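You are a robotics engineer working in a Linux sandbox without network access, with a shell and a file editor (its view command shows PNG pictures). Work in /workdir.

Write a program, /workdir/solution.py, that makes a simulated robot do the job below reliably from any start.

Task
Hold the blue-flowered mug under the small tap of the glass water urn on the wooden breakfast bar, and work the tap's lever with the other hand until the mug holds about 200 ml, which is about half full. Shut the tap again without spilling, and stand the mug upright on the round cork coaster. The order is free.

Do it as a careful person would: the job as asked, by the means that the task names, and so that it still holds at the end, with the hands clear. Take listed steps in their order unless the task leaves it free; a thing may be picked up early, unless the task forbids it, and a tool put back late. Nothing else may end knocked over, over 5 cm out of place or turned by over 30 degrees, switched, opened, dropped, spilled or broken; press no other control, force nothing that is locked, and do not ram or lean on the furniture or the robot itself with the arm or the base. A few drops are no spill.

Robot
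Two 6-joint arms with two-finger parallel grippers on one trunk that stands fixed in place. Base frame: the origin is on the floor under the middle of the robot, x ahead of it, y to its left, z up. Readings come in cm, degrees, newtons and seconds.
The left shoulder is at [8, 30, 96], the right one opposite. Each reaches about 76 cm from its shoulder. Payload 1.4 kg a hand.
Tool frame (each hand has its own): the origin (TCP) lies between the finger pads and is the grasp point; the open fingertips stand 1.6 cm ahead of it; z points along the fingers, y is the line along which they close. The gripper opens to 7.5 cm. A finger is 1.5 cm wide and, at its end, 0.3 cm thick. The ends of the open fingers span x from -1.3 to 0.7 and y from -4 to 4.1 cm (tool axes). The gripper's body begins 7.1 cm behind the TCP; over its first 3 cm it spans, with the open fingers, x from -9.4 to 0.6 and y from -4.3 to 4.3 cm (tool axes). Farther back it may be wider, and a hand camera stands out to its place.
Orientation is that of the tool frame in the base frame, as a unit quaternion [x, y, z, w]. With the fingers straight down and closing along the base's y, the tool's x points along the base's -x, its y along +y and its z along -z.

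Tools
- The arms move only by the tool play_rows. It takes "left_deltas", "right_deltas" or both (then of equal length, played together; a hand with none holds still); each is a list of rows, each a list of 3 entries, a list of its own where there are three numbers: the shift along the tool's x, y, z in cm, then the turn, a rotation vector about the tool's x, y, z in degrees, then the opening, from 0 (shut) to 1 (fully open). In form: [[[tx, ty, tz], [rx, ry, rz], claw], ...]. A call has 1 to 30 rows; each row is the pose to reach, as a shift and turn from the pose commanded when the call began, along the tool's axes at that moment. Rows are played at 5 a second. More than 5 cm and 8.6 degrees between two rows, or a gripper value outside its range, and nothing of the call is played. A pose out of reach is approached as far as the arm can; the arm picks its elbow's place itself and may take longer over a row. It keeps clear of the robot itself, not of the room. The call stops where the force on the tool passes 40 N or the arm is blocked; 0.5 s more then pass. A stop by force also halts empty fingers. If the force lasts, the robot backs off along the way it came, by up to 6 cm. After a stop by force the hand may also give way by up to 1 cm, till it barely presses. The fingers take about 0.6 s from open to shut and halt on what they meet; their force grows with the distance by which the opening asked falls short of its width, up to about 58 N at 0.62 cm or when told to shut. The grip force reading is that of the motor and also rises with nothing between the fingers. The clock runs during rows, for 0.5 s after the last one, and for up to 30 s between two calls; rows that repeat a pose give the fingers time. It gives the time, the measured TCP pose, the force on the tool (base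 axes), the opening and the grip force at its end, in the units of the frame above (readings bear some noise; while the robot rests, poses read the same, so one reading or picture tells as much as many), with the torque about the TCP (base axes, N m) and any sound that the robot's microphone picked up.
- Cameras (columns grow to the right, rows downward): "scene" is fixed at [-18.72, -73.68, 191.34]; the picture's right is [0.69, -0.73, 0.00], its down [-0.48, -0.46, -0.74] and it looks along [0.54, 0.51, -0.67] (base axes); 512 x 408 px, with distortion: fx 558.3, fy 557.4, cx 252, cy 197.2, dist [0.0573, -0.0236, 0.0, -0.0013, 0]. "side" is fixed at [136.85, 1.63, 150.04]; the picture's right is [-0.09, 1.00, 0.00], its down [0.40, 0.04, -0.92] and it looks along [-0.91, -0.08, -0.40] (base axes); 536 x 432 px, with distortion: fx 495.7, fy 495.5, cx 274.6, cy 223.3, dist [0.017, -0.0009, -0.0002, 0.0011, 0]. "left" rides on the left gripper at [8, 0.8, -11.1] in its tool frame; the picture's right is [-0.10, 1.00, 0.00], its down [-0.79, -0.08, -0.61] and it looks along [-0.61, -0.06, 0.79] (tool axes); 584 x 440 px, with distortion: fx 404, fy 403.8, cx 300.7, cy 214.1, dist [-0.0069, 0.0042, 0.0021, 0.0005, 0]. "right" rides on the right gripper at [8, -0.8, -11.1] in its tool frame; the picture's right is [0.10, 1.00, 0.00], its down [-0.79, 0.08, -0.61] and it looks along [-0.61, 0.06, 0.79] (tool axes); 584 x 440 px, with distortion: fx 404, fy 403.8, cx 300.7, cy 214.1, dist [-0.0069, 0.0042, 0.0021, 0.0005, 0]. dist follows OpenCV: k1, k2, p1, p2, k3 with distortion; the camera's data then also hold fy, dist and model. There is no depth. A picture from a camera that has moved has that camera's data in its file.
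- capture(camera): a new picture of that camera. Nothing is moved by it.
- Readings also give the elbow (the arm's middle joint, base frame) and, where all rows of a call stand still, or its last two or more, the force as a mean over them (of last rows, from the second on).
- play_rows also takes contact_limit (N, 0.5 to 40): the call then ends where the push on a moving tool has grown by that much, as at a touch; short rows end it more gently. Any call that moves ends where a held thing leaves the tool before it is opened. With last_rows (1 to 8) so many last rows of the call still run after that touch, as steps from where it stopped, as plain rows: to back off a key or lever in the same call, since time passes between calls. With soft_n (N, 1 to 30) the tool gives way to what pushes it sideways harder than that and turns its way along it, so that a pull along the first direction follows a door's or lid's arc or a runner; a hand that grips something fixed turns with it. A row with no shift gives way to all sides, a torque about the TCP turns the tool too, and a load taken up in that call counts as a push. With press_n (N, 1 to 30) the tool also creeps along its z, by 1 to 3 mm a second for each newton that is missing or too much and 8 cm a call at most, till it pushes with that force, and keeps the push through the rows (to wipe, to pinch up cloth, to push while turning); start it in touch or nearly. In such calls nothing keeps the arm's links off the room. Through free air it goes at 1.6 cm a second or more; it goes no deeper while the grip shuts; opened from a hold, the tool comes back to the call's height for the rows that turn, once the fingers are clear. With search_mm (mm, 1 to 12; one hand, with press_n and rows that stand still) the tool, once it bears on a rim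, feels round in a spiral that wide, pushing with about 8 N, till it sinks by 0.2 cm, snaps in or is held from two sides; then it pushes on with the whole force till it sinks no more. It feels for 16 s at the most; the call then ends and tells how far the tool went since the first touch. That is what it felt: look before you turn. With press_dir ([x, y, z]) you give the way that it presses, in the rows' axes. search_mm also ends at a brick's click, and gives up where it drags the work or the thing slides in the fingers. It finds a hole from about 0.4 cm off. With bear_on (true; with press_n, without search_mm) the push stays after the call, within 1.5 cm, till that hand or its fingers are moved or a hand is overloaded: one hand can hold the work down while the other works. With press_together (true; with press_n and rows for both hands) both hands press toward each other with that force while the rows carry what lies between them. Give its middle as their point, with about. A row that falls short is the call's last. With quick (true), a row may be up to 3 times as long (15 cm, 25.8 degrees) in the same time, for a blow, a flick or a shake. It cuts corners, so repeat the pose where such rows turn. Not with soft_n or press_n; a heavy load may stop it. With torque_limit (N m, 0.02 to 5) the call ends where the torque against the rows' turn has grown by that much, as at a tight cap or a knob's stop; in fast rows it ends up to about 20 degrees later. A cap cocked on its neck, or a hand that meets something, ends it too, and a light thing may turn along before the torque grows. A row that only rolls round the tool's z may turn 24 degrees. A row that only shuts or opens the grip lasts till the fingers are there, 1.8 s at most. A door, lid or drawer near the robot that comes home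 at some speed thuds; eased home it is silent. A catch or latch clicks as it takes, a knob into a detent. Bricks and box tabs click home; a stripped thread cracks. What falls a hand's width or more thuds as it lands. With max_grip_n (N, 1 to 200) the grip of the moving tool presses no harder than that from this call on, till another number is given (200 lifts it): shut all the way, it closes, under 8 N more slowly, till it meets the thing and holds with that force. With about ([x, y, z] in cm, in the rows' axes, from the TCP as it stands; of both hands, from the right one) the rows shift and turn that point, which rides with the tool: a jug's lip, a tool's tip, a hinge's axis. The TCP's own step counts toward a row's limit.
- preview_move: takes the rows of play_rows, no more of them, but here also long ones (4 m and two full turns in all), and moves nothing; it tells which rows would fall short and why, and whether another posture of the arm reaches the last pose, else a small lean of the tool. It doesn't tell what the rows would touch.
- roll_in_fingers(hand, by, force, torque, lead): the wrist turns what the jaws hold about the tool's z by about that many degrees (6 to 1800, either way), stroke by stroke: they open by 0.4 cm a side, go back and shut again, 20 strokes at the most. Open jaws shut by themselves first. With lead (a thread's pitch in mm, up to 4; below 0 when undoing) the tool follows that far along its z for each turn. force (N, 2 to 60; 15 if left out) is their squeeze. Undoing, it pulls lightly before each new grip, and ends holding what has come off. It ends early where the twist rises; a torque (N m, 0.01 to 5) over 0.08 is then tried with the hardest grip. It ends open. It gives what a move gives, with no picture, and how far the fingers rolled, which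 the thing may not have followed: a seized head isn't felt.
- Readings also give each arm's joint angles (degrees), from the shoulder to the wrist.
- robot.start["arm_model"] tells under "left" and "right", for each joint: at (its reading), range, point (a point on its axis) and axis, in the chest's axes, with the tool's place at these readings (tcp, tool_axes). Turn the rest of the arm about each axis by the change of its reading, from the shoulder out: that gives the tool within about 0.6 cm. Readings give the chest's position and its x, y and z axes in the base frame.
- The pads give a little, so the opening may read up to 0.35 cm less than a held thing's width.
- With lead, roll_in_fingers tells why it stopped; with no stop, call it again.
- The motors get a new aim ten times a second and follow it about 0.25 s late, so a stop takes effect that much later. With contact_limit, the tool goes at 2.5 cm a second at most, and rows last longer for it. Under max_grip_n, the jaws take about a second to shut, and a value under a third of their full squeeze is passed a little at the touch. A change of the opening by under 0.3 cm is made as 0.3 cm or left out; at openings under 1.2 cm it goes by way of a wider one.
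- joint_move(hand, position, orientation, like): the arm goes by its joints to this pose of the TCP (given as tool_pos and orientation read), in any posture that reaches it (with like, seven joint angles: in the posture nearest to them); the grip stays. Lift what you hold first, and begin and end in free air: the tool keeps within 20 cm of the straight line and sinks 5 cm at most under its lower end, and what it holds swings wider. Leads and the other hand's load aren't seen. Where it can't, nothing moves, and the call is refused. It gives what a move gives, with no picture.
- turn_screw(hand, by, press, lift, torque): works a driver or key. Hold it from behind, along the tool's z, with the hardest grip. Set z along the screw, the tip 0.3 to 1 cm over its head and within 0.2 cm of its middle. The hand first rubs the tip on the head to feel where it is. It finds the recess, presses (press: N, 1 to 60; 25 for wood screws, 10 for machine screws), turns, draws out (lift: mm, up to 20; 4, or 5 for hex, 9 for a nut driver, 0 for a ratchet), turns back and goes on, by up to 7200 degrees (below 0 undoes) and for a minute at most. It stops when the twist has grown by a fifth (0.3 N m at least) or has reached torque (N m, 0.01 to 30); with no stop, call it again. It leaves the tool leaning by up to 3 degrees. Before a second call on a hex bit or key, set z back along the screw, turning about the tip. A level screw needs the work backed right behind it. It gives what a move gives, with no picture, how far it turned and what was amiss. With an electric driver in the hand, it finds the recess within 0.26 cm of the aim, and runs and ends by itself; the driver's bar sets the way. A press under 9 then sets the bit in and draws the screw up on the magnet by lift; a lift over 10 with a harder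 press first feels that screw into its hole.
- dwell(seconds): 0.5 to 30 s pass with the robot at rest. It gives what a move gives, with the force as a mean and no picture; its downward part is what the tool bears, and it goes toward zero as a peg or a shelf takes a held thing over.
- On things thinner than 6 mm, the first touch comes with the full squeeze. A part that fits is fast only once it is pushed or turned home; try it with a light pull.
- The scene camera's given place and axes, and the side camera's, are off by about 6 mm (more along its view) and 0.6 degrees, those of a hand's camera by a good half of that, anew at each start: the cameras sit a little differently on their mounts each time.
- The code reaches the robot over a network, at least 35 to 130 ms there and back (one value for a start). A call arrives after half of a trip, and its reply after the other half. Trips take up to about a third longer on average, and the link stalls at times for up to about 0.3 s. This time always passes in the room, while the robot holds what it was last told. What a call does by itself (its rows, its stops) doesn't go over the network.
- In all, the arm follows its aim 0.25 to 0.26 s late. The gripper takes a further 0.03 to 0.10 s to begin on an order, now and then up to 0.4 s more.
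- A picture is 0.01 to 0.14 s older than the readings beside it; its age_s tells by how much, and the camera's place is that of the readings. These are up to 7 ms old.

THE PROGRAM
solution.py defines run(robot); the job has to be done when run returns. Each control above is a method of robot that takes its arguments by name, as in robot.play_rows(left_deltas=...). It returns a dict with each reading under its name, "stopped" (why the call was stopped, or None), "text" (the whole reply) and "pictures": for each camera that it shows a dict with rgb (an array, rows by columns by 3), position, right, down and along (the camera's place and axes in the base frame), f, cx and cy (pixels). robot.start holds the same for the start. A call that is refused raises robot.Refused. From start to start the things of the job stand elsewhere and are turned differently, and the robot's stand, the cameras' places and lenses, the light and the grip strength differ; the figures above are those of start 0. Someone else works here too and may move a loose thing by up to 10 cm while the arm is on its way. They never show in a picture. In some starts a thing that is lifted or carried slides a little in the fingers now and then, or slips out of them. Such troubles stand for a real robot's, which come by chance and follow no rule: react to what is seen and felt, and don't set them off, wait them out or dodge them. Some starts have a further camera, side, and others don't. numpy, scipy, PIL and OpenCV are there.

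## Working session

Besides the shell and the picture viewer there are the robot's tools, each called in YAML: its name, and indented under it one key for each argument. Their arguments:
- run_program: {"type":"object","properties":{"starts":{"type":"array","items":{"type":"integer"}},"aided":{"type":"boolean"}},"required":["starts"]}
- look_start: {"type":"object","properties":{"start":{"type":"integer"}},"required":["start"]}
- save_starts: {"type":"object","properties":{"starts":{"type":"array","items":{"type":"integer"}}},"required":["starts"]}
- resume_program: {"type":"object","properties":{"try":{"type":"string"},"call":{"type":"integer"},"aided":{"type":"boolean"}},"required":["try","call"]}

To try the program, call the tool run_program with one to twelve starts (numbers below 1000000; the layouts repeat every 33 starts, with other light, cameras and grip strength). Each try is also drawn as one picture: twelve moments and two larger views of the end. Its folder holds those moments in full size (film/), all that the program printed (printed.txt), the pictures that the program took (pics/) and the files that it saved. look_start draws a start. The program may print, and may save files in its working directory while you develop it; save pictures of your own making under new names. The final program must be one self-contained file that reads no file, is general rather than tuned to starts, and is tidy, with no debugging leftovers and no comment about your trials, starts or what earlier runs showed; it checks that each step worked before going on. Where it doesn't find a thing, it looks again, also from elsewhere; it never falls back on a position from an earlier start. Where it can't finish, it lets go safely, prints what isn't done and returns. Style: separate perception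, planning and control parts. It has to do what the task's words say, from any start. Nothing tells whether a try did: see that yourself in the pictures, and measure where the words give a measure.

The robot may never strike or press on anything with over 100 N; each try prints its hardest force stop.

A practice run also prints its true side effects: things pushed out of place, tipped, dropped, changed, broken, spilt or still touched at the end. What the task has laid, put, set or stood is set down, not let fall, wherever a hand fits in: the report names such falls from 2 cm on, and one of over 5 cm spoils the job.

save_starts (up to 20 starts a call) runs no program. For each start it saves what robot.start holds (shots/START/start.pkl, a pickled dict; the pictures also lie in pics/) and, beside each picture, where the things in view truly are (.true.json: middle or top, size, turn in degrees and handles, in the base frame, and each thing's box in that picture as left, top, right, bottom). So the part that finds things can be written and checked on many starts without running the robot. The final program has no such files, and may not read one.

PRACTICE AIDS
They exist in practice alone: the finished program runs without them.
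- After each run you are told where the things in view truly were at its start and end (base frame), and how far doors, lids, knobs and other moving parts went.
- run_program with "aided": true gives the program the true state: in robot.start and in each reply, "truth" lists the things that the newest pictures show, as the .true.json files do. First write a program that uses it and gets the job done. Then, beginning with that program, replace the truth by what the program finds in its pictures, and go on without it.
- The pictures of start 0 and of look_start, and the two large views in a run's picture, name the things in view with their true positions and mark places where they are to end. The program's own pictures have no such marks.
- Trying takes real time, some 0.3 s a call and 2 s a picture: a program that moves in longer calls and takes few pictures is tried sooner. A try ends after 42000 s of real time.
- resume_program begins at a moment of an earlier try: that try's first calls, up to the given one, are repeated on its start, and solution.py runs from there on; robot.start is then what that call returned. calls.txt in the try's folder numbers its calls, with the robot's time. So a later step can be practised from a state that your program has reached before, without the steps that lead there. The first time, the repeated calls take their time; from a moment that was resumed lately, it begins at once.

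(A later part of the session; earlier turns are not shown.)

View /workdir/dev/c.png

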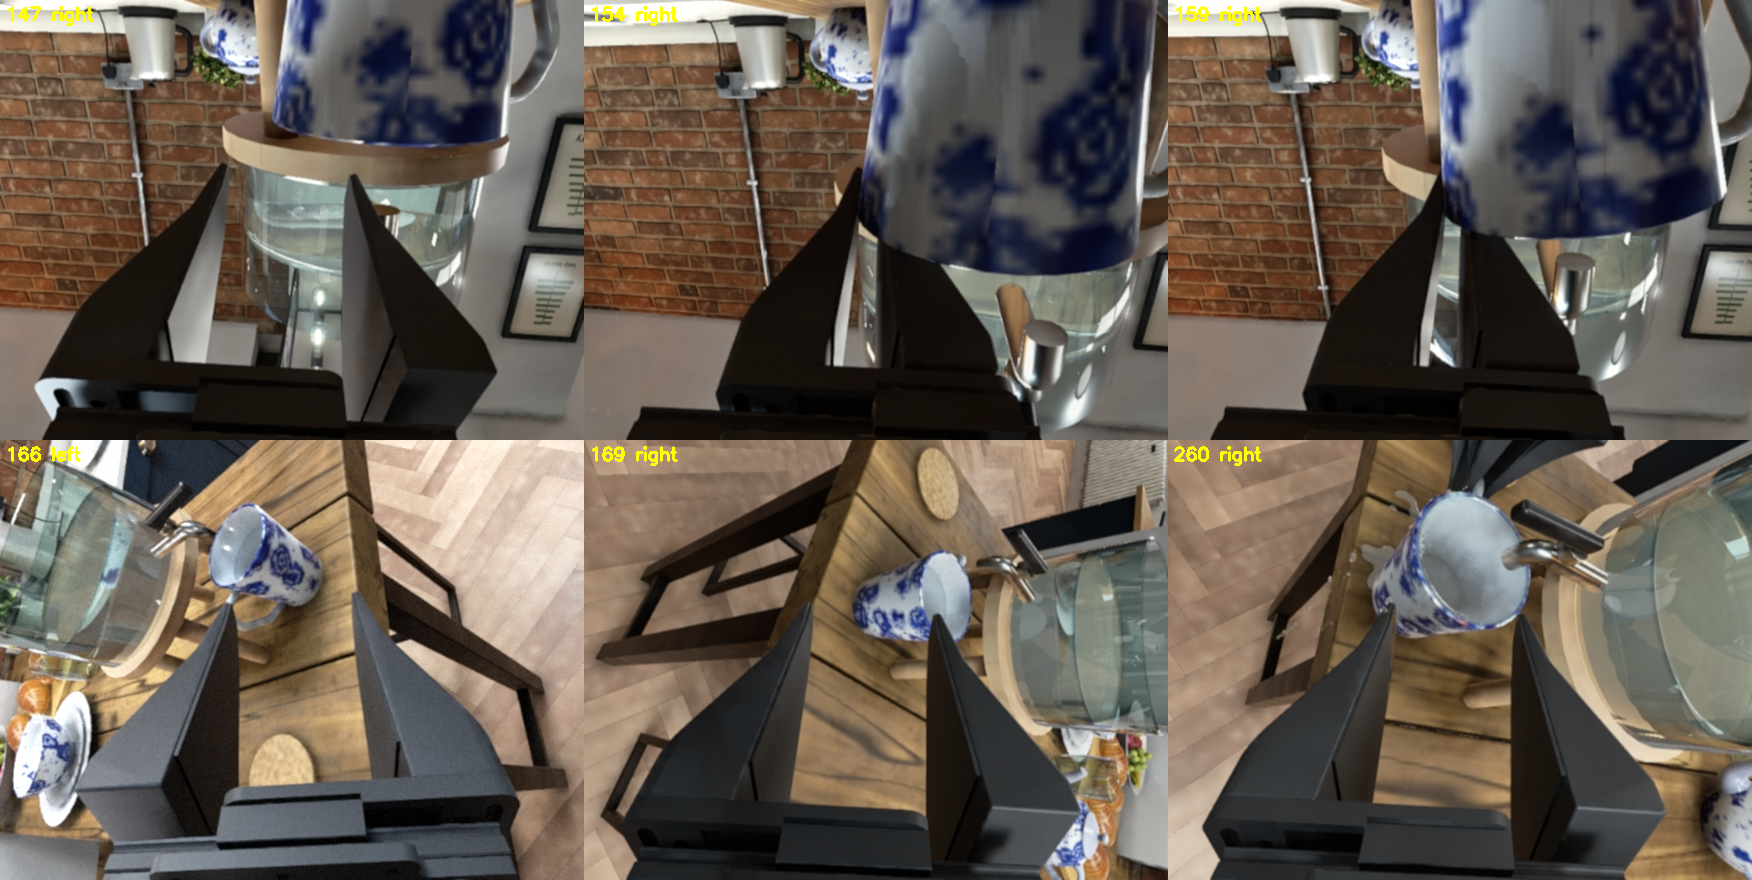

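```bash
cd /workdir; ls; ls src dev | head -150; md5sum solution.py dev/solution_037.py; wc -l src/* solution.py
```

```text
__pycache__
dev
pics
runs
shots
solution.py
src
start0
dev:
a.txt
b.txt
ba.py
ba_004_start0.pkl
ba_004_start24.pkl
ba_004_start31.pkl
c.png
cache
cal_004_start0.pkl
cal_004_start24.pkl
cal_004_start31.pkl
cmp.py
cmp.sh
cmp_new.txt
cmp_old.txt
ctl.py
diag.py
e1.py
e10.py
e11.py
e11p.py
e12.py
e13.py
e14.py
e2.py
e20.py
e3.py
e4.py
e5.py
e5a.py
e6.py
e7.py
e7a.py
e8.py
e8a.py
e9.py
final.sh
geo.py
jr.py
kin.py
layouts.pkl
lib.py
log.py
m1.txt
m2.txt
m_before.txt
m_scene_0.png
m_scene_12.png
m_scene_24.png
m_side_0.png
m_side_12.png
m_side_24.png
mk.sh
mkres.py
mm.txt
mock.py
mocks.sh
mont.py
ms.txt
o.sh
raw.py
rec.py
res.py
scenes.pkl
sh.py
sheet.py
solution_037.py
solution_before_tidy.py
src_037
src_before_031
src_before_032
src_before_033
summ.py
summ2.py
t1.py
t10.py
t11.py
t12.py
t13.py
t14.py
t15.py
t16.py
t17.py
t18.py
t19.py
t2.py
t20.py
t21.py
t22.py
t23.py
t24.py
t25.py
t26.py
t27.py
t28.py
t29.py
t3.py
t30.py
t31.py
t32.py
t33.py
t4.py
t40.py
t41.py
t42.py
t43.py
t44.py
t45.py
t46.py
t47.py
t5.py
t50.py
t51.py
t52.py
t53.py
t54.py
t55.py
t56.py
t57.py
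t58.py
t59.py
t6.py
t60.py
t61.pkl
t61.py
t62.py
t63.py
t64.py
t64_0.pkl
t64_1.pkl
t65.py
t66.py
t67.py
t7.py
t70.py
t71.py
t71_0.pkl
t71_1.pkl
t72.py
t73.pkl
t73.py
t74.py
t74_0.pkl
t74_1.pkl
t75.py
t76.py
t8.py
t80.py
t81.py
17055c97c53806674c7d03a0d2f33398  solution.py
17055c97c53806674c7d03a0d2f33398  dev/solution_037.py
   235 src/10_geometry.py
   197 src/20_views.py
   124 src/25_rig.py
   105 src/30_bar.py
   165 src/35_mug.py
    93 src/40_urn.py
   282 src/50_planning.py
   264 src/60_control.py
   186 src/65_mug_control.py
   141 src/67_tap_control.py
    43 src/70_job.py
  1820 solution.py
  3655 total
```

```bash
cd /workdir; cat src/70_job*
```

```text
# =====================================================================
# The job
# =====================================================================

ATTEMPTS = 16


def withdraw(body, carrier, filler):
    """Leaves the lever, sets the mug down if it is held, and takes both hands away, as far as each of these works."""
    steps = [filler.leave_lever, carrier.set_down] + [partial(body.rest, side) for side in SIDES]
    for step in steps:
        for _ in range(3):
            with suppress(Trouble):
                step()
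                break


def run(robot):
    body = Body(robot)
    try:
        survey(body)
    except Trouble as trouble:
        print(f"Nothing is done, as {trouble}.")
        return
    carrier = Carrier(body)
    filler = Filler(carrier)
    todo = [("fill the mug", filler.fill), ("stand it on the coaster", carrier.stand_on_coaster)]
    for attempt in range(ATTEMPTS):
        try:
            if attempt:
                carrier.find_mug_again()
            while todo:
                todo[0][1]()
                todo.pop(0)
        except Trouble as trouble:
            print(f"Could not {todo[0][0]} this time, as {trouble}.")
        withdraw(body, carrier, filler)
        if not todo:
            print(f"The mug stands on the coaster with about {carrier.water:.0f} ml of water.")
            return
    print("Not done: " + "; ".join(name for name, _ in todo) + ".")
```

```bash
cd /workdir; cat src/50_planning.py
```

```text
# =====================================================================
# Planning: room, free moves and places to look from
# =====================================================================

OPENING = 4.4
RESTS = {side: frame((31.5, y, 110.0), hand_axes(0, 45)) for side, y in zip(SIDES, (41.0, -41.0))}


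def other(side):
    return SIDES[1 - SIDES.index(side)]


def from_box(points, low, high):
    beyond = np.maximum(np.subtract(low, points), points - high)
    return np.linalg.norm(np.maximum(beyond, 0), axis=-1) + np.minimum(beyond.max(-1), 0)


def from_drum(points, radius, height):
    return from_box(np.stack([np.hypot(points[..., 0], points[..., 1]), points[..., 2]], -1), (-radius, 0), (radius, height))


def from_balls(centres, radii):
    """An obstacle made of balls."""
    return lambda points: (cdist(points.reshape(-1, 3), centres) - radii).min(1).reshape(points.shape[:-1])


@dataclass
class Scene:
    """Where things were last seen. The methods are obstacles: they tell how far points are from a thing."""
    bar: Bar
    urn: np.ndarray
    coaster: np.ndarray
    mug: np.ndarray

    def from_furniture(self, points):
        slab = from_box(carry(inverse(self.bar.pose), points), (-200, -BAR_WIDTH / 2, -100), (0, BAR_WIDTH / 2, 0.3))
        return np.minimum(slab, from_drum(carry(inverse(self.urn), points) - URN_AXIS, STAND_RADIUS, GLASS_TOP))

    def from_tap(self, points):
        local = carry(inverse(self.urn), points)
        return np.minimum(from_box(local, (-3, -0.8, SPOUT[2]), (2.2, 0.8, LEVER_HEIGHT)),
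                          from_box(local, (-1, -0.5, LEVER_HEIGHT - 0.5), (LEVER_LENGTH, 0.5, LEVER_HEIGHT + 0.5)))

    def from_mug(self, points):
        local = carry(inverse(self.mug), points)
        return np.minimum(from_drum(local, MUG_RIM, MUG_HEIGHT), from_box(local, (0, -0.6, 2.0), (8.2, 0.6, 9.5)))


def clearance(arm, q, obstacles, gap=OPENING):
    centres, radii = arm.balls(q, gap)
    return np.min([(obstacle(centres) - radii).min(-1) for obstacle in obstacles], 0)


def strain(slack, room):
    """0 for an arm at ease; it rises towards joint limits and obstacles, and is infinite too near them."""
    value = sum(np.maximum(0, lack) ** 2 for lack in ((14 - slack) / 6, (7 - slack) / 1.5, (3.5 - room) / 1.5))
    return np.where((slack > 2) & (room > 0.5), value, np.inf)


def strain_at(arm, poses, obstacles, gap=OPENING, less_slack=0.0, less_room=0.0):
    """The strain of an arm at tool poses, where it may do with less slack and less room than usual."""
    q = arm.joints(poses)
    slack, room = arm.slack(q) + less_slack, np.zeros(q.shape[:-1])
    if (slack > 2).any():
        room[slack > 2] = clearance(arm, q[slack > 2], obstacles, gap) + less_room
    return strain(slack, room)


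def travel(a, b):
    return np.linalg.norm((a - b) * (1, 1, 0.7, 0.4, 0.4, 0.3), axis=-1)


def way_back(previous, node):
    """The nodes of a shortest path, from its source to the node."""
    nodes = [node]
    while previous[nodes[-1]] >= 0:
        nodes.append(previous[nodes[-1]])
    return nodes[::-1]


def plan_route(arm, start, goal, rest, obstacles, gap):
    """Joint angles at the corners of a way for the empty hand, drawing back or rising where it has to."""
    ends, dodges = [start, goal, rest], ((5, 0), (12, 0), (0, 6), (6, 6), (13, 8), (5, 16))
    poses = ends + [shifted(drawn_back(end, back), up * UP) for end in ends for back, up in dodges]
    q = arm.joints(np.array(poses))
    a, b = np.triu_indices(len(q), 1)
    steps = q[a, None] + (q[b] - q[a])[:, None] * np.linspace(0, 1, 30)[:, None]
    room, slack = clearance(arm, steps, obstacles, gap), arm.slack(steps)
    tightest = min(1.0, room[0, 0] - 0.3, room[0, -1] - 0.3)
    free = (room.min(1) > tightest) & (slack.min(1) > min(1.0, slack[0, 0] - 0.5, slack[0, -1] - 0.5))
    cost = 4 + travel(q[a], q[b]) * (1 + (np.maximum(0, 4 - room) ** 2).mean(1))
    graph = sparse.csr_matrix((cost[free], (a[free], b[free])), shape=(len(q), len(q)))
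    far, previous = dijkstra(graph, directed=False, indices=0, return_predecessors=True)
    if np.isinf(far[1]):
        raise NoWay("there is no free way for the hand")
    return q[way_back(previous, 1)]


def plan_vantages(arm, camera, near, target, obstacles, screens, distance, elevation):
    """Tool poses from which the camera sees the target past the screens and the fingers, one a bearing, best first."""
    azimuths, rises, spans = np.meshgrid(np.arange(0, 360, 15.0), elevation + np.arange(-14, 8, 7.0),
                                         distance * np.array([0.9, 1.05, 1.25, 1.5]), indexing="ij")
    facing = turn(2, azimuths + 90) @ turn(0, -90 - rises)
    eyes = target - spans[..., None] * facing[..., 2]
    cameras = frame(eyes[..., None, :], facing[..., None, :, :] @ turn(2, np.arange(0, 360, 15.0)) @ turn(0, -13.0))
    poses = cameras @ inverse(camera)
    sights = target + (eyes - target)[..., None, :] * np.linspace(0.1, 1, 19)[:, None]
    hidden = np.maximum(0, 3.5 - np.min([screen(sights).min(-1) for screen in screens], 0))
    cost = np.where(hidden < 3, hidden ** 2, np.inf) + ((rises - elevation) / 6) ** 2 + (4 * (spans / distance - 1)) ** 2
    cost = cost[..., None] + strain_at(arm, poses, obstacles) + travel(arm.joints(poses), near) / 25
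    cost, poses = cost.reshape(len(cost), -1), poses.reshape(len(cost), -1, 4, 4)
    return [poses[k, cost[k].argmin()] for k in np.argsort(cost.min(1)) if np.isfinite(cost[k].min())]


# =====================================================================
# Planning: grips, the station at the tap, and the mug's way
# =====================================================================

LIFT = 1.6
FILL_SPOT = np.array([3.1, 0.0, LIFT])
STAND_BERTH = 4.5  # a carried mug's rim is nearly as high as the urn's stand and could catch under it
YAWS = np.arange(0, 360, 15.0)
PINCH_HEIGHTS = {50: 7.6, 62: 8.8, 74: 9.65}  # by the hand's pitch: as deep as the finger fits into the mug
HOVER, STAND_OFF = 3.2, 9.0  # how far short of a grasp the hand stops to look


@dataclass(frozen=True)
class Grip:
    """A hold on the mug: by the handle (flank 0), or by the wall at the rim to the hand's left (1) or right (-1)."""
    side: str
    pitch: float
    flank: int = 0
    heading: float = 180.0  # the hand's, counted from the handle's bearing

    def tool(self):
        """The tool's pose in the mug's frame."""
        if self.flank == 0:
            return frame((6.3, 0.0, 6.8), hand_axes(180, self.pitch))
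        place = (1.0, 3.5 * self.flank, PINCH_HEIGHTS[self.pitch])
        return frame(axes=turn(2, self.heading)) @ frame(place, turn(0, -5.0 * self.flank) @ hand_axes(0, self.pitch))

    def short_of(self, grasp, cm):
        """A pose some way behind the grasp, with the fingertips clear of the rim."""
        rise = MUG_HEIGHT + 2.4 - PINCH_HEIGHTS[self.pitch] if self.flank else 0.25 * cm
        return shifted(grasp, rise * UP - cm * unit(grasp[..., :3, 2] * (1, 1, 0)))

    def fits(self):
        """Whether the handle is where this grip needs it."""
        return self.heading == 180 if self.flank == 0 else abs(wrap(self.heading + 100 * self.flank)) > 50

    def risk(self):
        return abs(self.pitch - 55) / 10 if self.flank == 0 else 1.5 + (self.pitch - 50) / 5


HANDLE_GRIPS = [Grip(side, pitch) for side in SIDES for pitch in (45, 55, 65)]
RIM_GRIPS = [Grip(side, pitch, flank, 0.0) for side in SIDES for pitch in PINCH_HEIGHTS for flank in (1, -1)]


@dataclass
class Station:
    """How the one hand holds the mug under the tap and the other turns the lever."""
    grip: Grip
    yaw: float  # the handle's bearing in the urn's frame
    pitch: float
    angle: float

    def mug(self, urn):
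        return urn @ frame(FILL_SPOT, turn(2, self.yaw))

    def lever(self, urn, angle):
        """The tool's pose on the lever when that stands open by the angle."""
        return urn @ frame(axes=turn(2, angle)) @ frame((3.3, 0.0, LEVER_HEIGHT + 0.25), hand_axes(180, self.pitch))


def plan_station(arms, scene):
    """The easiest station; the hand nearer the coaster is preferred for the mug."""
    best = (np.inf, None)
    yaws = np.arange(-120, 121, 5.0)
    for grip, pitch, angle in itertools.product(HANDLE_GRIPS, (60, 70, 80, 90), (35, 27, 20)):
        holder, worker = arms[grip.side], arms[other(grip.side)]
        station = Station(grip, yaws, pitch, angle)
        turning = station.lever(scene.urn, np.linspace(-3, angle, 5))
        turning = np.concatenate([turning, drawn_back(turning[:1], 5.0)])
        cost = strain_at(worker, turning, [scene.from_furniture], 3.0).max()
        if np.isfinite(cost):
            centres, radii = worker.balls(worker.joints(turning), 2.0)
            swept = from_balls(centres.reshape(-1, 3), np.tile(radii, len(turning)))
            cost = cost + strain_at(holder, station.mug(scene.urn) @ grip.tool(),
                                    [scene.from_furniture, scene.from_tap, swept], 1.0)
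            cost += grip.risk() + abs(pitch - 80) / 10 + (35 - angle) / 8
            cost += 5 * (np.linalg.norm(holder.base - scene.coaster) > np.linalg.norm(worker.base - scene.coaster))
            if cost.min() < best[0]:
                best = (cost.min(), replace(station, yaw=yaws[cost.argmin()]))
    if best[1] is None:
        raise Trouble("the hands cannot both reach the tap")
    note("   station", best)
    return best[1]


class Roadmap:
    """The ways in which the mug can be carried over the bar, set down and taken again by either hand.

    Its nodes are (grip, the hand's heading from the handle, place, the mug's yaw) for a held mug, then (place, yaw)
    for a standing one. Place 0 and yaw 0 are the mug's present ones, and place 1 is the goal.
    misses counts for each grip how often it has just failed to take the mug.
    """

    def __init__(self, arms, scene, goal, full, misses):
        self.scene, self.misses = scene, misses
        self.grips = HANDLE_GRIPS + RIM_GRIPS
        places = carry(scene.urn, grid(FILL_SPOT[0] + 3.5 * np.r_[-8:6, 0.5], 3.5 * np.r_[-10:11])).reshape(-1, 3)
        places = places[(scene.bar.inset(places) > 1.0) & (scene.from_furniture(places + 6 * UP) > MUG_RIM + 1)
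                        & (np.linalg.norm(places - scene.coaster, axis=1) > COASTER_RADIUS + MUG_FOOT)]
        self.places = np.vstack([scene.mug[:3, 3], goal, places])
        self.places[:, 2] = scene.urn[2, 3]
        self.yaws = bearing(scene.mug[:3, 0]) + YAWS
        carrying, changing = np.moveaxis(np.array([self.costs(arms, grip, full) for grip in self.grips]), 1, 0)
        self.held = np.arange(carrying.size, dtype=np.int32).reshape(carrying.shape)
        self.standing = carrying.size + self.held[0, 0]
        spans = cdist(self.places, self.places)
        off_coaster = np.linalg.norm(self.places - scene.coaster, axis=1)
        reach = np.where(off_coaster < COASTER_RADIUS + MUG_FOOT, 12.0, 5.2)
        reach[0] = max(reach[0], spans[0, 2:].min() + 2.5)
        a, b = np.nonzero(np.triu(spans < np.maximum(reach, reach[:, None])))
        edges = [(self.held, np.broadcast_to(self.standing, self.held.shape), changing)]
        for step in (-1, 0, 1):
            length = np.hypot(spans[a, b], 2.5 * step)[:, None].astype(np.float32) + 0.01
            cost = length * (carrying[:, :, a] + np.roll(carrying, step, -1)[:, :, b]) / 2
            edges.append((self.held[:, :, a], np.roll(self.held, step, -1)[:, :, b], cost))
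        first, second, cost = (np.concatenate([edge[k][np.isfinite(edge[2])] for edge in edges]) for k in range(3))
        self.graph = sparse.csr_matrix((cost, (first, second)), shape=(self.standing.max() + 1,) * 2)

    def costs(self, arms, grip, full):
        """What a centimetre of carrying costs with the grip, and what taking or leaving the mug does."""
        scene, arm, idle = self.scene, arms[grip.side], arms[other(grip.side)]
        obstacles = [scene.from_furniture, scene.from_tap,
                     from_balls(*idle.balls(idle.joints(RESTS[other(grip.side)]), OPENING))]
        grasps = frame(self.places[:, None], turn(2, self.yaws)) @ grip.tool()
        inset, off_stand = scene.bar.inset(self.places), scene.from_furniture(self.places + MUG_HEIGHT * UP) - MUG_RIM
        hazard = (np.maximum(0, 5 - inset) ** 2 + np.maximum(0, STAND_BERTH - off_stand) ** 2) / 2
        hazard += 3 * (off_stand < 3.3) * (grip.flank != 0)  # the free handle could strike a leg
        in_passing = obstacles + [lambda points: scene.from_tap(points) - 1.0]
        carrying = 1 + strain_at(arm, shifted(grasps, LIFT * UP), in_passing, 1.0) + hazard[:, None]
        approach = np.array([grasps, grip.short_of(grasps, HOVER), grip.short_of(grasps, STAND_OFF)])
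        changing = np.array([strain_at(arm, poses, obstacles) for poses in approach]).max(0)
        last_resort = 20 + strain_at(arm, approach[:, 0], obstacles, less_slack=np.array([[4], [4], [20]]), less_room=1.0)
        changing[0] = np.minimum(changing[0], last_resort.max(0))
        changing = 40 + 15 * (changing + grip.risk() + 10 * (full and grip.flank != 0))
        changing[2:] += 15 * np.maximum(0, 7 - inset[2:, None])
        changing[2:][(inset[2:] < 4.5) | (np.linalg.norm(self.places[2:] - scene.coaster, axis=1) < 9.5)] = np.inf
        carrying[0] = np.minimum(carrying[0], 20)
        costs = np.full((2, len(YAWS)) + carrying.shape, np.inf, np.float32)
        for k, heading in enumerate(YAWS):
            turned = replace(grip, heading=heading)
            if turned.fits():
                costs[:, k] = np.roll([carrying, changing], -k if grip.flank else 0, -1)
                costs[1, k, 0] += 40 * self.misses[turned] * (self.misses[turned] - 1)
        return costs

    def nodes(self, grip):
        """The nodes of a mug held with the grip, by place and yaw."""
        kind = self.grips.index(replace(grip, heading=0.0) if grip.flank else grip)
        return self.held[kind, list(YAWS).index(grip.heading)]

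    def first_leg(self, grip, goals):
        """From the present grip (None for a standing mug) towards the cheapest of the goal nodes.

        Returns the grip for the first leg, the mug's poses along it, and whether it ends at the goal.
        """
        source = self.standing[0, 0] if grip is None else self.nodes(grip)[0, 0]
        far, previous = dijkstra(self.graph, directed=False, indices=source, return_predecessors=True)
        goals = np.ravel(goals)
        if np.isinf(far[goals].min()):
            raise NoWay("the hands have no way to bring the mug there")
        way = way_back(previous, goals[far[goals].argmin()])
        legs = [list(nodes) for held, nodes in itertools.groupby(way, lambda node: node < self.held.size) if held]
        kinds, headings, places, yaws = np.unravel_index(legs[0], self.held.shape)
        note("   legs", round(far[goals].min()), [(lambda k, h, p, y: (self.grips[k[0]].side[0], self.grips[k[0]].pitch, self.grips[k[0]].flank, int(YAWS[h[0]]), self.places[p[-1], :2].round().tolist(), round(wrap(self.yaws[y[-1]]))))(*np.unravel_index(leg, self.held.shape)) for leg in legs])
        poses = frame(self.places[places], turn(2, self.yaws[yaws]))
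        return replace(self.grips[kinds[0]], heading=YAWS[headings[0]]), list(poses), len(legs) == 1
```

```bash
cd /workdir; cat src/60_control.py
```

```text
# =====================================================================
# Control: the arms
# =====================================================================

FULL_GAP = 7.5
ROW, CALL_END = 0.2, 0.6  # seconds that a row takes, and that pass after a call's last one
LONGEST_LEAD = 7.0  # an arm that trails its command by much more counts as blocked


class Hand:
    """One hand. Poses are true poses; the command leads them by what the soft joints give to load and friction."""

    def __init__(self, body, side):
        self.body, self.side, self.arm = body, side, body.rig.arms[side]
        self.opening = FULL_GAP
        self.centre = np.zeros(3)  # of the weight borne, in the tool frame
        self.start_anew()

    def start_anew(self):
        """Takes the present pose for the commanded one, as the robot does after a stop."""
        self.weight, self.arm.bend = 0.0, np.zeros(6)
        self.goal, self.wanted = self.pose, self.joints
        self.trim, self.drift = np.zeros(6), np.zeros(6)
        self.aim, self.aim_known = read_pose(self.body.reading, self.side), False

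    @property
    def pose(self):
        return self.arm.true(read_pose(self.body.reading, self.side))

    @property
    def joints(self):
        return self.arm.joints(self.pose)

    @property
    def gap(self):
        return self.body.reading[f"{self.side}_finger_gap"]

    @property
    def twist(self):
        """The torque on the tool about the vertical."""
        return self.body.reading[f"{self.side}_ft_torque"][2]

    @property
    def balls(self):
        return self.arm.balls(self.joints, self.gap)

    def command(self, pose):
        """The next pose to command so that the tool goes to this one."""
        arm = self.arm
        self.goal = arm.attainable(pose)
        q = arm.joints(self.goal)
        self.drift = np.clip(self.drift + (q + self.trim - self.wanted) / 0.2, -1, 1)
        self.wanted = q + self.trim
        sag = arm.sag(self.goal, self.weight, self.centre)
        arm.bend = sag * (0, 0, 0, -0.28, -0.28, -0.28)
        lead = self.trim + sag + self.drift * arm.friction(q)
        far = apart(arm.pose(q + lead - arm.bend), self.goal)[0]
        return arm.as_read(q + lead * LONGEST_LEAD / max(far, LONGEST_LEAD))

    def commands(self, poses, weight=None):
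        """Commands for a pose a row, while the weight borne changes evenly to the one given."""
        weights = np.linspace(self.weight, self.weight if weight is None else weight, len(poses) + 1)[1:]
        return [self.command(pose) for pose, self.weight in zip(poses, weights)]

    def rows(self, aims):
        """Commanded poses in the robot's own terms."""
        return [[step[:3, 3].tolist(), rotvec(step[:3, :3]).tolist(), self.opening / FULL_GAP]
                for step in inverse(self.aim) @ aims]

    def follow(self, poses, weight=None):
        self.body.play({self.side: self.commands(poses, weight)})

    def sweep(self, corners):
        """Poses, one a row, along straight lines between joint angles."""
        self.trim[:] = 0
        poses = []
        for a, b in zip(corners, corners[1:]):
            fine = self.arm.pose(np.linspace(a, b, 21))
            rows = 20 * max(max(far / 3.2, angle / 6.5) for far, angle in map(apart, fine, fine[1:]))
            poses += list(self.arm.pose(np.linspace(a, b, int(rows) + 2))[1:])
        return poses + poses[-1:]

    def reach(self, goal, cm=1.2, within=0.25, weight=None):
        """Goes straight to the goal, and takes up what friction leaves of the move."""
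        goal = self.arm.attainable(goal)
        self.follow(between(self.goal, goal, cm, 4.0) + [goal], weight)
        for _ in range(4):
            far, angle = apart(self.pose, goal)
            lead = apart(self.aim, read_pose(self.body.reading, self.side))[0]
            if (far < within and angle < 1.2) or lead > LONGEST_LEAD - 0.5:
                return
            error = self.arm.joints(goal) - self.joints
            self.trim = np.clip(self.trim + np.clip(error, -1, 1) * (np.abs(error) > 0.1), -2.5, 2.5)
            self.follow([goal] * 2)

    def fingers(self, opening):
        self.opening = opening
        self.body.play({self.side: [self.aim] * 2})
        return self.gap


class Body:
    """The link to the robot: it plays rows for the hands and takes pictures."""

    def __init__(self, robot):
        self.robot, self.rig, self.reading = robot, Rig(robot.start), robot.start
        self.hands = {side: Hand(self, side) for side in SIDES}
        self.fixed_cameras = [name for name in self.rig.mounts if name not in SIDES]
        self.scene = None

    @property
    def clock(self):
        return self.reading["clock"]

    def play(self, commands):
        """Plays one commanded pose a row for each hand named."""
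        rows = {}
        for side, poses in commands.items():
            rows[side] = [self.hands[side].aim]
            for pose in poses:
                rows[side] += between(rows[side][-1], pose, 4.8, 8.4)
        count = max(map(len, rows.values()))
        for first in range(1, count, 30):
            aims = {side: np.array(poses + poses[-1:] * count)[first:min(first + 30, count)] for side, poses in rows.items()}
            try:
                self.reading = self.robot.play_rows(**{f"{side}_deltas": self.hands[side].rows(aims[side]) for side in aims})
            except self.robot.Refused as refusal:
                raise Trouble(f"a move was refused ({refusal})") from refusal
            for side in aims:
                self.hands[side].aim = aims[side][-1]
            why = self.reading["stopped"] or next((key for key in self.reading if "out of reach" in key), None)
            if why:
                for hand in self.hands.values():
                    hand.start_anew()
                raise Trouble(f"a move ended early ({why})")

    def look(self, name):
        """A new picture, with what the arms and the urn hide in it."""
        picture = self.robot.capture(camera=name)["pictures"][name]
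        view = self.rig.view(name, picture, self.hands[name].gap if name in SIDES else None)
        for side in SIDES:
            if side != name:
                view.cover_balls(*self.hands[side].balls)
        if self.scene:
            hide_behind_urn(view, self.scene.urn)
        return view

    def fixed_looks(self):
        return [self.look(name) for name in self.fixed_cameras]

    def obstacles(self, side):
        return [self.scene.from_furniture, self.scene.from_tap, self.scene.from_mug, from_balls(*self.hands[other(side)].balls)]

    def go(self, side, goal):
        """Takes an empty hand to the goal, round whatever is in the way."""
        hand = self.hands[side]
        if apart(hand.goal, goal) > (0.1, 0.1):
            route = plan_route(hand.arm, hand.goal, goal, RESTS[side], self.obstacles(side), max(hand.gap, hand.opening))
            hand.follow(hand.sweep(route))

    def rest(self, side):
        """Takes an empty hand out of the way; where it comes to stand tells where its command lies."""
        hand = self.hands[side]
        self.go(side, RESTS[side])
        if not hand.aim_known:
            hand.aim, hand.aim_known = hand.aim @ inverse(hand.goal) @ hand.pose, True

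    def vantages(self, side, target, distance, elevation):
        obstacles, hand = self.obstacles(side), self.hands[side]
        return plan_vantages(hand.arm, self.rig.camera(side), hand.joints, target, obstacles,
                             [obstacles[0], obstacles[-1]], distance, elevation)

    def visit(self, side, target, distance, elevation, count):
        """Takes a hand to some vantages on the target, one after the other."""
        for vantage in self.vantages(side, target, distance, elevation)[:count]:
            try:
                self.go(side, vantage)
            except NoWay:
                continue
            yield vantage


# =====================================================================
# Control: looking round
# =====================================================================

# For the left hand, and mirrored for the right: place, heading, pitch, roll and opening.
FIRST_TOUR = [((36, 38, 120), 20, 50, 95, FULL_GAP), ((34, 18, 122), 0, 55, 105, 0), ((34, 28, 134), -5, 70, 110, 0),
              ((36, 24, 116), -10, 42, 45, FULL_GAP), ((36, 26, 118), -35, 55, 0, FULL_GAP),
              ((34, 26, 117), 0, 42, -75, 0), ((34, 34, 118), -15, 50, 75, 0)]
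SECOND_TOUR = [((36, 44, 122), 5, 58, 90, FULL_GAP), ((35, 20, 127), 10, 64, 100, 0), ((36, 22, 119), -20, 52, 60, 0),
               ((38, 32, 119), -25, 52, 10, 0), ((32, 30, 120), -5, 55, 95, 0)]


def mirrored(side, place, heading, pitch, roll):
    sign = 1 if side == "left" else -1
    return frame(np.multiply(place, (1, sign, 1)), hand_axes(sign * heading, pitch, sign * roll))


def raise_hands(body):
    """Draws both hands back from the bar and lifts them over it."""
    commands = {}
    for side, hand in body.hands.items():
        y = hand.pose[1, 3]
        corners = [hand.pose, frame((28, y, 90), hand.pose[:3, :3]), frame((28, y, 104), hand_axes(0, 20)),
                   mirrored(side, (30, 34, 116), 0, 50, 30)]
        commands[side] = hand.commands(smoothed(corners, 3.0, 6.0, 1))
    body.play(commands)


def tour(body, stops):
    """Pictures from both hands at each of the stops."""
    views = []
    for *where, opening in stops:
        commands = {}
        for side, hand in body.hands.items():
            hand.opening = opening
            commands[side] = hand.commands(hand.sweep([hand.joints, hand.arm.joints(mirrored(side, *where))]))
        body.play(commands)
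        views += [body.look(side) for side in SIDES]
    return views


def survey(body):
    """Calibrates the arms and cameras, and finds the things of the job."""
    views = []
    raise_hands(body)
    for stops in (FIRST_TOUR, SECOND_TOUR):
        fresh = tour(body, stops) + body.fixed_looks()
        views += fresh
        pairs = matched_sights(views)
        if not pairs or min(body.rig.calibrate(views, pairs).values()) < 30:
            continue
        bar = find_bar(views, pairs)
        urn = find_urn(views, bar) if bar else None
        if urn is None:
            continue
        for view in fresh:
            hide_behind_urn(view, urn)
        coaster, mug = find_coaster(fresh, bar), find_mug(fresh, bar)
        if coaster is not None and mug is not None:
            body.scene = Scene(bar, urn, coaster, mug)
            for hand in body.hands.values():
                hand.goal = hand.pose
            return
    raise Trouble("the urn, the mug and the coaster were not all found")


def search(body, find, last_place, free_sides):
    """Looks for a thing all over the bar, from more and more places, till it is found."""
    for turn_number in range(4):
        views = []
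        for side in free_sides:
            vantages = body.vantages(side, last_place, 38.0, 40.0)
            if vantages:
                body.go(side, vantages[2 * turn_number % len(vantages)])
                views.append(body.look(side))
                body.rest(side)
        found = find(views + body.fixed_looks(), body.scene.bar)
        if found is not None:
            return found
    raise Trouble("a thing is not to be seen on the bar")
```

```bash
cd /workdir; cat src/65_mug_control.py src/67_tap_control.py
```

```text
# =====================================================================
# Control: handling the mug
# =====================================================================

MUG_WEIGHT, WATER_WEIGHT = 2.3, 0.0098  # N, and N per ml
EMPTY_GAP, WIDEST_GAP = 0.12, 1.8  # the fingers' gap on the mug or the lever lies between these
FLATTEST_PITCH = 70.0  # of a hand on the handle; any flatter, its camera comes down on the bar


class Carrier:
    """Takes, carries and sets down the mug, handing it on by way of the bar where one grip will not do."""

    def __init__(self, body):
        self.body, self.scene = body, body.scene
        self.grip = self.pattern = None
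        self.in_hand = None  # the mug's pose in the holding tool's frame
        self.floor = None  # the bar's height as the holding hand finds it
        self.water = 0.0
        self.misses = Counter()

    @property
    def hand(self):
        return self.body.hands[self.grip.side]

    @property
    def weight(self):
        return MUG_WEIGHT + WATER_WEIGHT * self.water

    def off_coaster(self, mug):
        return np.linalg.norm((mug[:3, 3] - self.scene.coaster)[:2])

    def ground(self, mug):
        """The height of the coaster over the bar, if the mug is above it."""
        return COASTER_HEIGHT * (self.off_coaster(mug) < COASTER_RADIUS + MUG_FOOT)

    def lifted(self, mug):
        """The mug's pose, upright and just clear of the bar and of the coaster if that is near."""
        near = self.off_coaster(mug) < COASTER_RADIUS + MUG_FOOT + 3
        return frame((*mug[:2, 3], self.floor + LIFT + COASTER_HEIGHT * near), turn(2, bearing(mug[:3, 0])))

    def tool_for(self, mug):
        """The tool's pose for one of the held mug, which is left to lean where levelling it would lay the hand too flat."""
        fingers = (mug @ inverse(self.in_hand))[:3, 2]
        excess = max(np.degrees(np.arccos(-fingers[2])) - max(FLATTEST_PITCH, self.grip.pitch + 5), 0.0)
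        lean = Rotation.from_rotvec(excess * unit(np.cross(UP, fingers)), degrees=True).as_matrix()
        return frame(mug[:3, 3] + MUG_FOOT * np.sin(np.radians(excess)) * UP, lean @ mug[:3, :3]) @ inverse(self.in_hand)

    def sight(self, side, handle=False):
        """Measures the standing mug with a hand's camera; returns how far it is from where it was expected."""
        view = self.body.look(side)
        mug = fit_mug([view], self.scene.mug, shifts=(1.3,), height=0.5, strict=True)
        if mug is None:
            raise Trouble("the mug is not where it was")
        if handle:
            turned = with_handle([view] + self.body.fixed_looks(), mug, trust=0.25)
            mug = mug if turned is None else turned
        far, angle = apart(mug, self.scene.mug)
        self.scene.mug = mug
        return far, angle

    def pick_up(self, grip):
        body, hand = self.body, self.body.hands[grip.side]
        self.misses[grip] += 1
        body.rest(other(grip.side))
        hand.opening = OPENING
        body.go(grip.side, hand.arm.attainable(grip.short_of(self.scene.mug @ grip.tool(), STAND_OFF)))
        if self.sight(grip.side, handle=True)[1] > 20:
            raise Trouble("the mug's handle is not where it was")
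        for _ in range(3):
            hand.reach(grip.short_of(self.scene.mug @ grip.tool(), HOVER), within=0.4)
            if self.sight(grip.side)[0] < 0.7:
                break
        else:
            raise Trouble("the mug does not keep its place")
        mug = self.scene.mug
        self.grip, self.in_hand, self.floor = grip, inverse(grip.tool()), mug[2, 3] - self.ground(mug)
        hand.reach(mug @ grip.tool(), cm=0.7)
        if not EMPTY_GAP < hand.fingers(0.0) < WIDEST_GAP:
            raise Trouble("the fingers missed the mug")
        self.misses.clear()
        view = body.look(grip.side)
        seated = fit_mug([view], mug, tilt=2.0 if grip.flank else 0.1, shifts=(0.4,), height=0.15)
        mug = mug if seated is None else seated
        self.in_hand, self.pattern = inverse(hand.pose) @ mug, Pattern(view, mug)
        hand.centre = carry(self.in_hand, (0.3, 0, 4.5))
        hand.reach(shifted(hand.goal, LIFT * UP), cm=0.3, within=0.5, weight=self.weight)
        self.check_hold()

    def check_hold(self):
        """Measures how the mug lies in the fingers now."""
        hand = self.hand
        mug = self.pattern.follow(self.body.look(hand.side), hand.pose @ self.in_hand, hand.pose)
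        if mug is None or hand.gap < EMPTY_GAP or apart(mug @ self.grip.tool(), hand.pose)[1] > 14:
            raise Trouble("the mug has slipped")
        self.scene.mug, self.in_hand = mug, inverse(hand.pose) @ mug

    def hold_at(self, mug):
        """Brings the held mug to a nearby pose."""
        self.hand.reach(self.tool_for(mug), cm=0.6, within=0.35, weight=self.weight)
        self.scene.mug = self.hand.pose @ self.in_hand

    def carry_along(self, poses):
        """Carries the mug low over the bar and checks the hold on the way, more often when there is water in it."""
        corners = [self.hand.goal @ self.in_hand] + [self.lifted(pose) for pose in poses]
        way = [pose for a, b in zip(corners, corners[1:]) for pose in between(a, b, 2.0, 8.0)]
        for piece in np.array_split(way, np.ceil(len(way) / (3 if self.water else 7))):
            piece = smoothed([self.hand.goal @ self.in_hand, *piece], 1.1, 4.1, 5)
            self.hand.follow([self.tool_for(pose) for pose in piece])
            self.check_hold()
        self.hold_at(corners[-1])

    def set_down(self):
        """Lowers the mug till it bears its own weight, lets go and draws back."""
        if self.grip is None:
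            return
        hand, grip = self.hand, self.grip
        if hand.opening == 0 and hand.gap > EMPTY_GAP:
            mug = hand.goal @ self.in_hand
            self.scene.mug = frame((*mug[:2, 3], self.floor + self.ground(mug)), turn(2, bearing(mug[:3, 0])))
            hand.follow(smoothed([hand.goal, self.tool_for(self.scene.mug)], 0.35, 2.0, 3))
            hand.follow([shifted(hand.goal, -0.2 * UP)] * 6, weight=0.0)
        self.grip, hand.weight = None, 0.0
        hand.fingers(OPENING)
        hand.follow(smoothed([hand.goal] + [grip.short_of(hand.pose, cm) for cm in (1.0, STAND_OFF)], 1.0, 4.0, 1))

    def bring(self, goal, grip=None):
        """Carries the mug to the goal pose: held with the grip, or else held in any way in which it can be set down there."""
        for _ in range(8):
            roadmap = Roadmap(self.body.rig.arms, self.scene, goal[:3, 3], self.water > 0, self.misses)
            ends = roadmap.standing[1]
            if grip:
                ends = roadmap.nodes(grip)[1, np.abs(wrap(roadmap.yaws - bearing(goal[:3, 0]))) < 15]
            first_grip, poses, arrives = roadmap.first_leg(self.grip, ends)
            if self.grip is None:
                self.pick_up(first_grip)
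            if arrives and grip:
                poses[-1] = goal
            self.carry_along(poses[1:] or poses)
            if arrives:
                return
            self.set_down()
            self.sight(first_grip.side, handle=True)
        raise Trouble("the mug does not get there")

    def coaster_in(self, view):
        """Where the coaster is, measured against the mug in the same picture."""
        scene = self.scene
        mug = fit_mug_afar(view, scene.mug)
        if mug is None:
            return None
        view.cover(mug_hull(mug), np.linalg.norm(mug[:3, 3] - view.eye) - MUG_RIM)
        skew = (mug - scene.mug)[:3, 3]
        top = self.floor + COASTER_HEIGHT if self.grip else scene.mug[2, 3]
        coaster = fit_coaster([view], np.r_[scene.coaster[:2], top] + skew, 1.3)
        return None if coaster is None else coaster - skew

    def sight_coaster(self, free_sides):
        """Looks for the coaster under the mug, then anywhere on the bar; returns how far the mug is from its middle."""
        body, scene = self.body, self.scene
        hand_views = (body.look(side) for side in free_sides for _ in body.visit(side, scene.coaster + 3 * UP, 32.0, 42.0, 3))
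        fixed_views = (body.look(name) for name in body.fixed_cameras)
        coaster = next((c for c in map(self.coaster_in, itertools.chain(hand_views, fixed_views)) if c is not None), None)
        scene.coaster = search(body, find_coaster, scene.coaster, free_sides) if coaster is None else coaster
        return self.off_coaster(scene.mug)

    def stand_on_coaster(self):
        body, scene = self.body, self.scene
        nearer_first = sorted(SIDES, key=lambda side: np.linalg.norm(body.hands[side].arm.base - scene.coaster))
        for _ in range(5):
            if self.grip is None and self.off_coaster(scene.mug) < COASTER_RADIUS:
                if self.sight_coaster(nearer_first) < COASTER_RADIUS - MUG_FOOT:
                    return
            self.bring(frame(scene.coaster))
            helper = other(self.grip.side)
            near = self.sight_coaster([helper]) < 3.0
            body.rest(helper)
            if near:
                self.check_hold()
                self.hold_at(self.lifted(frame(scene.coaster, scene.mug[:3, :3])))
                self.set_down()
        raise Trouble("the mug does not stand well on the coaster")

    def find_mug_again(self):
        self.scene.mug = search(self.body, find_mug, carry(self.scene.mug, (0, 0, 5)), SIDES)


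# =====================================================================
# Control: working the tap
# =====================================================================

TARGET, TOLERANCE = 200.0, 10.0
FIRST_POUR, BLIND_POUR = 100.0, 45.0
DEAD_ANGLE = 3.0  # no water runs below this
USUAL_FLOW = 0.31  # ml a second for each degree beyond it
STOP_TWIST = 0.4  # N m, clearly more than the lever's friction


class Filler:
    """Fills the held mug in a few pours, looking at the water and learning the flow between them."""

    def __init__(self, carrier):
        self.carrier, self.body, self.scene = carrier, carrier.body, carrier.scene
        self.urn = self.scene.urn  # as the lever hand's camera sees it
        self.station = None
        self.dose = 0.0  # degrees beyond the dead angle, times seconds
        self.flow = USUAL_FLOW
        self.on_lever = self.tap_lost = False

    @property
    def hand(self):
        return self.body.hands[other(self.station.grip.side)]

    def inspect(self):
        """Looks at tap and mug together and brings the mug under the spout; returns the lever's angle and the water seen."""
        body, carrier, side = self.body, self.carrier, self.hand.side
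        carrier.check_hold()
        if abs(self.scene.mug[2, 3] - carrier.lifted(self.scene.mug)[2, 3]) > 0.5:
            carrier.hold_at(carrier.lifted(self.scene.mug))
        for _ in body.visit(side, carry(self.scene.mug, MUG_HEIGHT * UP), 24.0, 50.0, 5):
            for _ in range(3):
                view = body.look(side)
                urn, mug = fit_urn([view], self.urn), fit_mug_afar(view, self.scene.mug)
                if urn is None or mug is None:
                    break
                self.urn = urn
                error = (carry(urn, FILL_SPOT) - carry(mug, MUG_HEIGHT * UP)) * (1, 1, 0)
                if np.linalg.norm(error) < 0.8:
                    return lever_angle(view, urn), water_in(view, mug)
                carrier.hold_at(carrier.lifted(shifted(self.scene.mug, error)))
        self.tap_lost = True
        raise Trouble("the mug is not seen under the tap")

    def take_lever(self, angle):
        """Grips the lever, which has been seen open by the angle; returns the hand's heading at which it is shut."""
        hand = self.hand
        hand.opening = 3.0
        self.body.go(hand.side, drawn_back(self.station.lever(self.urn, angle), 4.5))
        view = self.body.look(hand.side)
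        urn = fit_urn([view], self.urn, turned=0.7, shift=0.5, height=0.4)
        self.urn = self.urn if urn is None else urn
        if angle:
            angle = lever_angle(view, self.urn)
            self.body.go(hand.side, drawn_back(self.station.lever(self.urn, angle), 4.5))
        grasp = self.station.lever(self.urn, angle)
        hand.reach(drawn_back(grasp, 3.5), within=0.4)
        self.on_lever = True
        hand.reach(grasp, cm=0.8, within=0.3)
        if not EMPTY_GAP < hand.fingers(0.0) < WIDEST_GAP:
            self.tap_lost = True
            raise Trouble("the fingers missed the lever")
        return self.heading() - angle

    def leave_lever(self):
        if self.on_lever:
            self.hand.fingers(3.0)
            self.hand.follow(between(self.hand.goal, drawn_back(self.hand.goal, 5.0), 1.0, 4.0))
            self.on_lever = False

    def heading(self):
        """The hand's heading, counted from the shut lever's."""
        return wrap(bearing(self.hand.pose[:3, 2]) - bearing(-self.urn[:3, 0]))

    def swing(self, start, end, rows):
        self.hand.follow([self.station.lever(self.urn, angle) for angle in np.linspace(start, end, rows + 1)[1:]])

    def shut(self, stop, lag):
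        """Turns the lever back to the given heading, and on till its stop is felt; returns the time when the flow ended."""
        ended = self.body.clock
        for extra in (1.5, 2.7, 3.9, 5.1):
            now = self.heading()
            with suppress(Trouble):
                self.swing(now, stop - lag - extra, max(int((now - stop) / 7), 0) + 2)
            if now > stop + DEAD_ANGLE:
                ended = self.body.clock
            if self.heading() < stop + 0.7 and self.hand.twist > STOP_TWIST:
                break
        return ended

    def pour(self, volume):
        """Opens the tap for as long as the volume takes, while the holding arm takes up the weight."""
        body, carrier, holder = self.body, self.carrier, self.carrier.hand
        stop = self.take_lever(0)
        carrier.check_hold()
        angle = asked = float(np.clip(DEAD_ANGLE + volume / self.flow / 2.5, 10.0, self.station.angle))
        rows, opened = int(asked / 7) + 2, body.clock
        try:
            self.swing(0.0, asked, rows)
            opened, angle = body.clock, self.heading() - stop
            flow = self.flow * max(angle - DEAD_ANGLE, 0.4 * asked)
            while (left := volume / flow - (body.clock - opened) - rows * ROW - CALL_END) > CALL_END and holder.gap > EMPTY_GAP:
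                count = int(np.clip(round((left - CALL_END) / ROW), 1, 20))
                poured = flow * (body.clock - opened + count * ROW + CALL_END + rows * ROW / 2)
                holder.follow([holder.goal] * count, carrier.weight + WATER_WEIGHT * poured)
        finally:
            ended = self.shut(stop, float(np.clip(asked - angle, 0.0, 3.0)))
            dose = max(angle - DEAD_ANGLE, 0.0) * (ended - opened)
            self.dose += dose
            carrier.water += self.flow * dose
        self.leave_lever()

    def fill(self):
        body, carrier, scene = self.body, self.carrier, self.scene
        if self.tap_lost:
            self.urn = scene.urn = search(body, find_urn, carry(scene.urn, SPOUT), SIDES)
            self.tap_lost = False
        self.station = plan_station(body.rig.arms, scene)
        body.rest(self.hand.side)
        carrier.bring(self.station.mug(scene.urn), self.station.grip)
        for _ in range(10):
            angle, water = self.inspect()
            if self.dose and angle:
                self.shut(self.take_lever(angle), 1.0)
                self.leave_lever()
                continue
            seen = water is not None and 0.4 < water / max(carrier.water, 1.0) < 2.5
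            if seen:
                carrier.water, self.flow = water, water / self.dose
            if carrier.water > TARGET - TOLERANCE:
                body.rest(self.hand.side)
                skew = (scene.mug[:3, 3] - carry(scene.urn, FILL_SPOT)) * (1, 1, 0)
                scene.urn = shifted(scene.urn, skew)  # as the holding arm has found it
                return
            missing = TARGET - carrier.water
            self.pour(missing if seen else min(missing, BLIND_POUR if self.dose else FIRST_POUR))
        raise Trouble("the mug does not fill")
```

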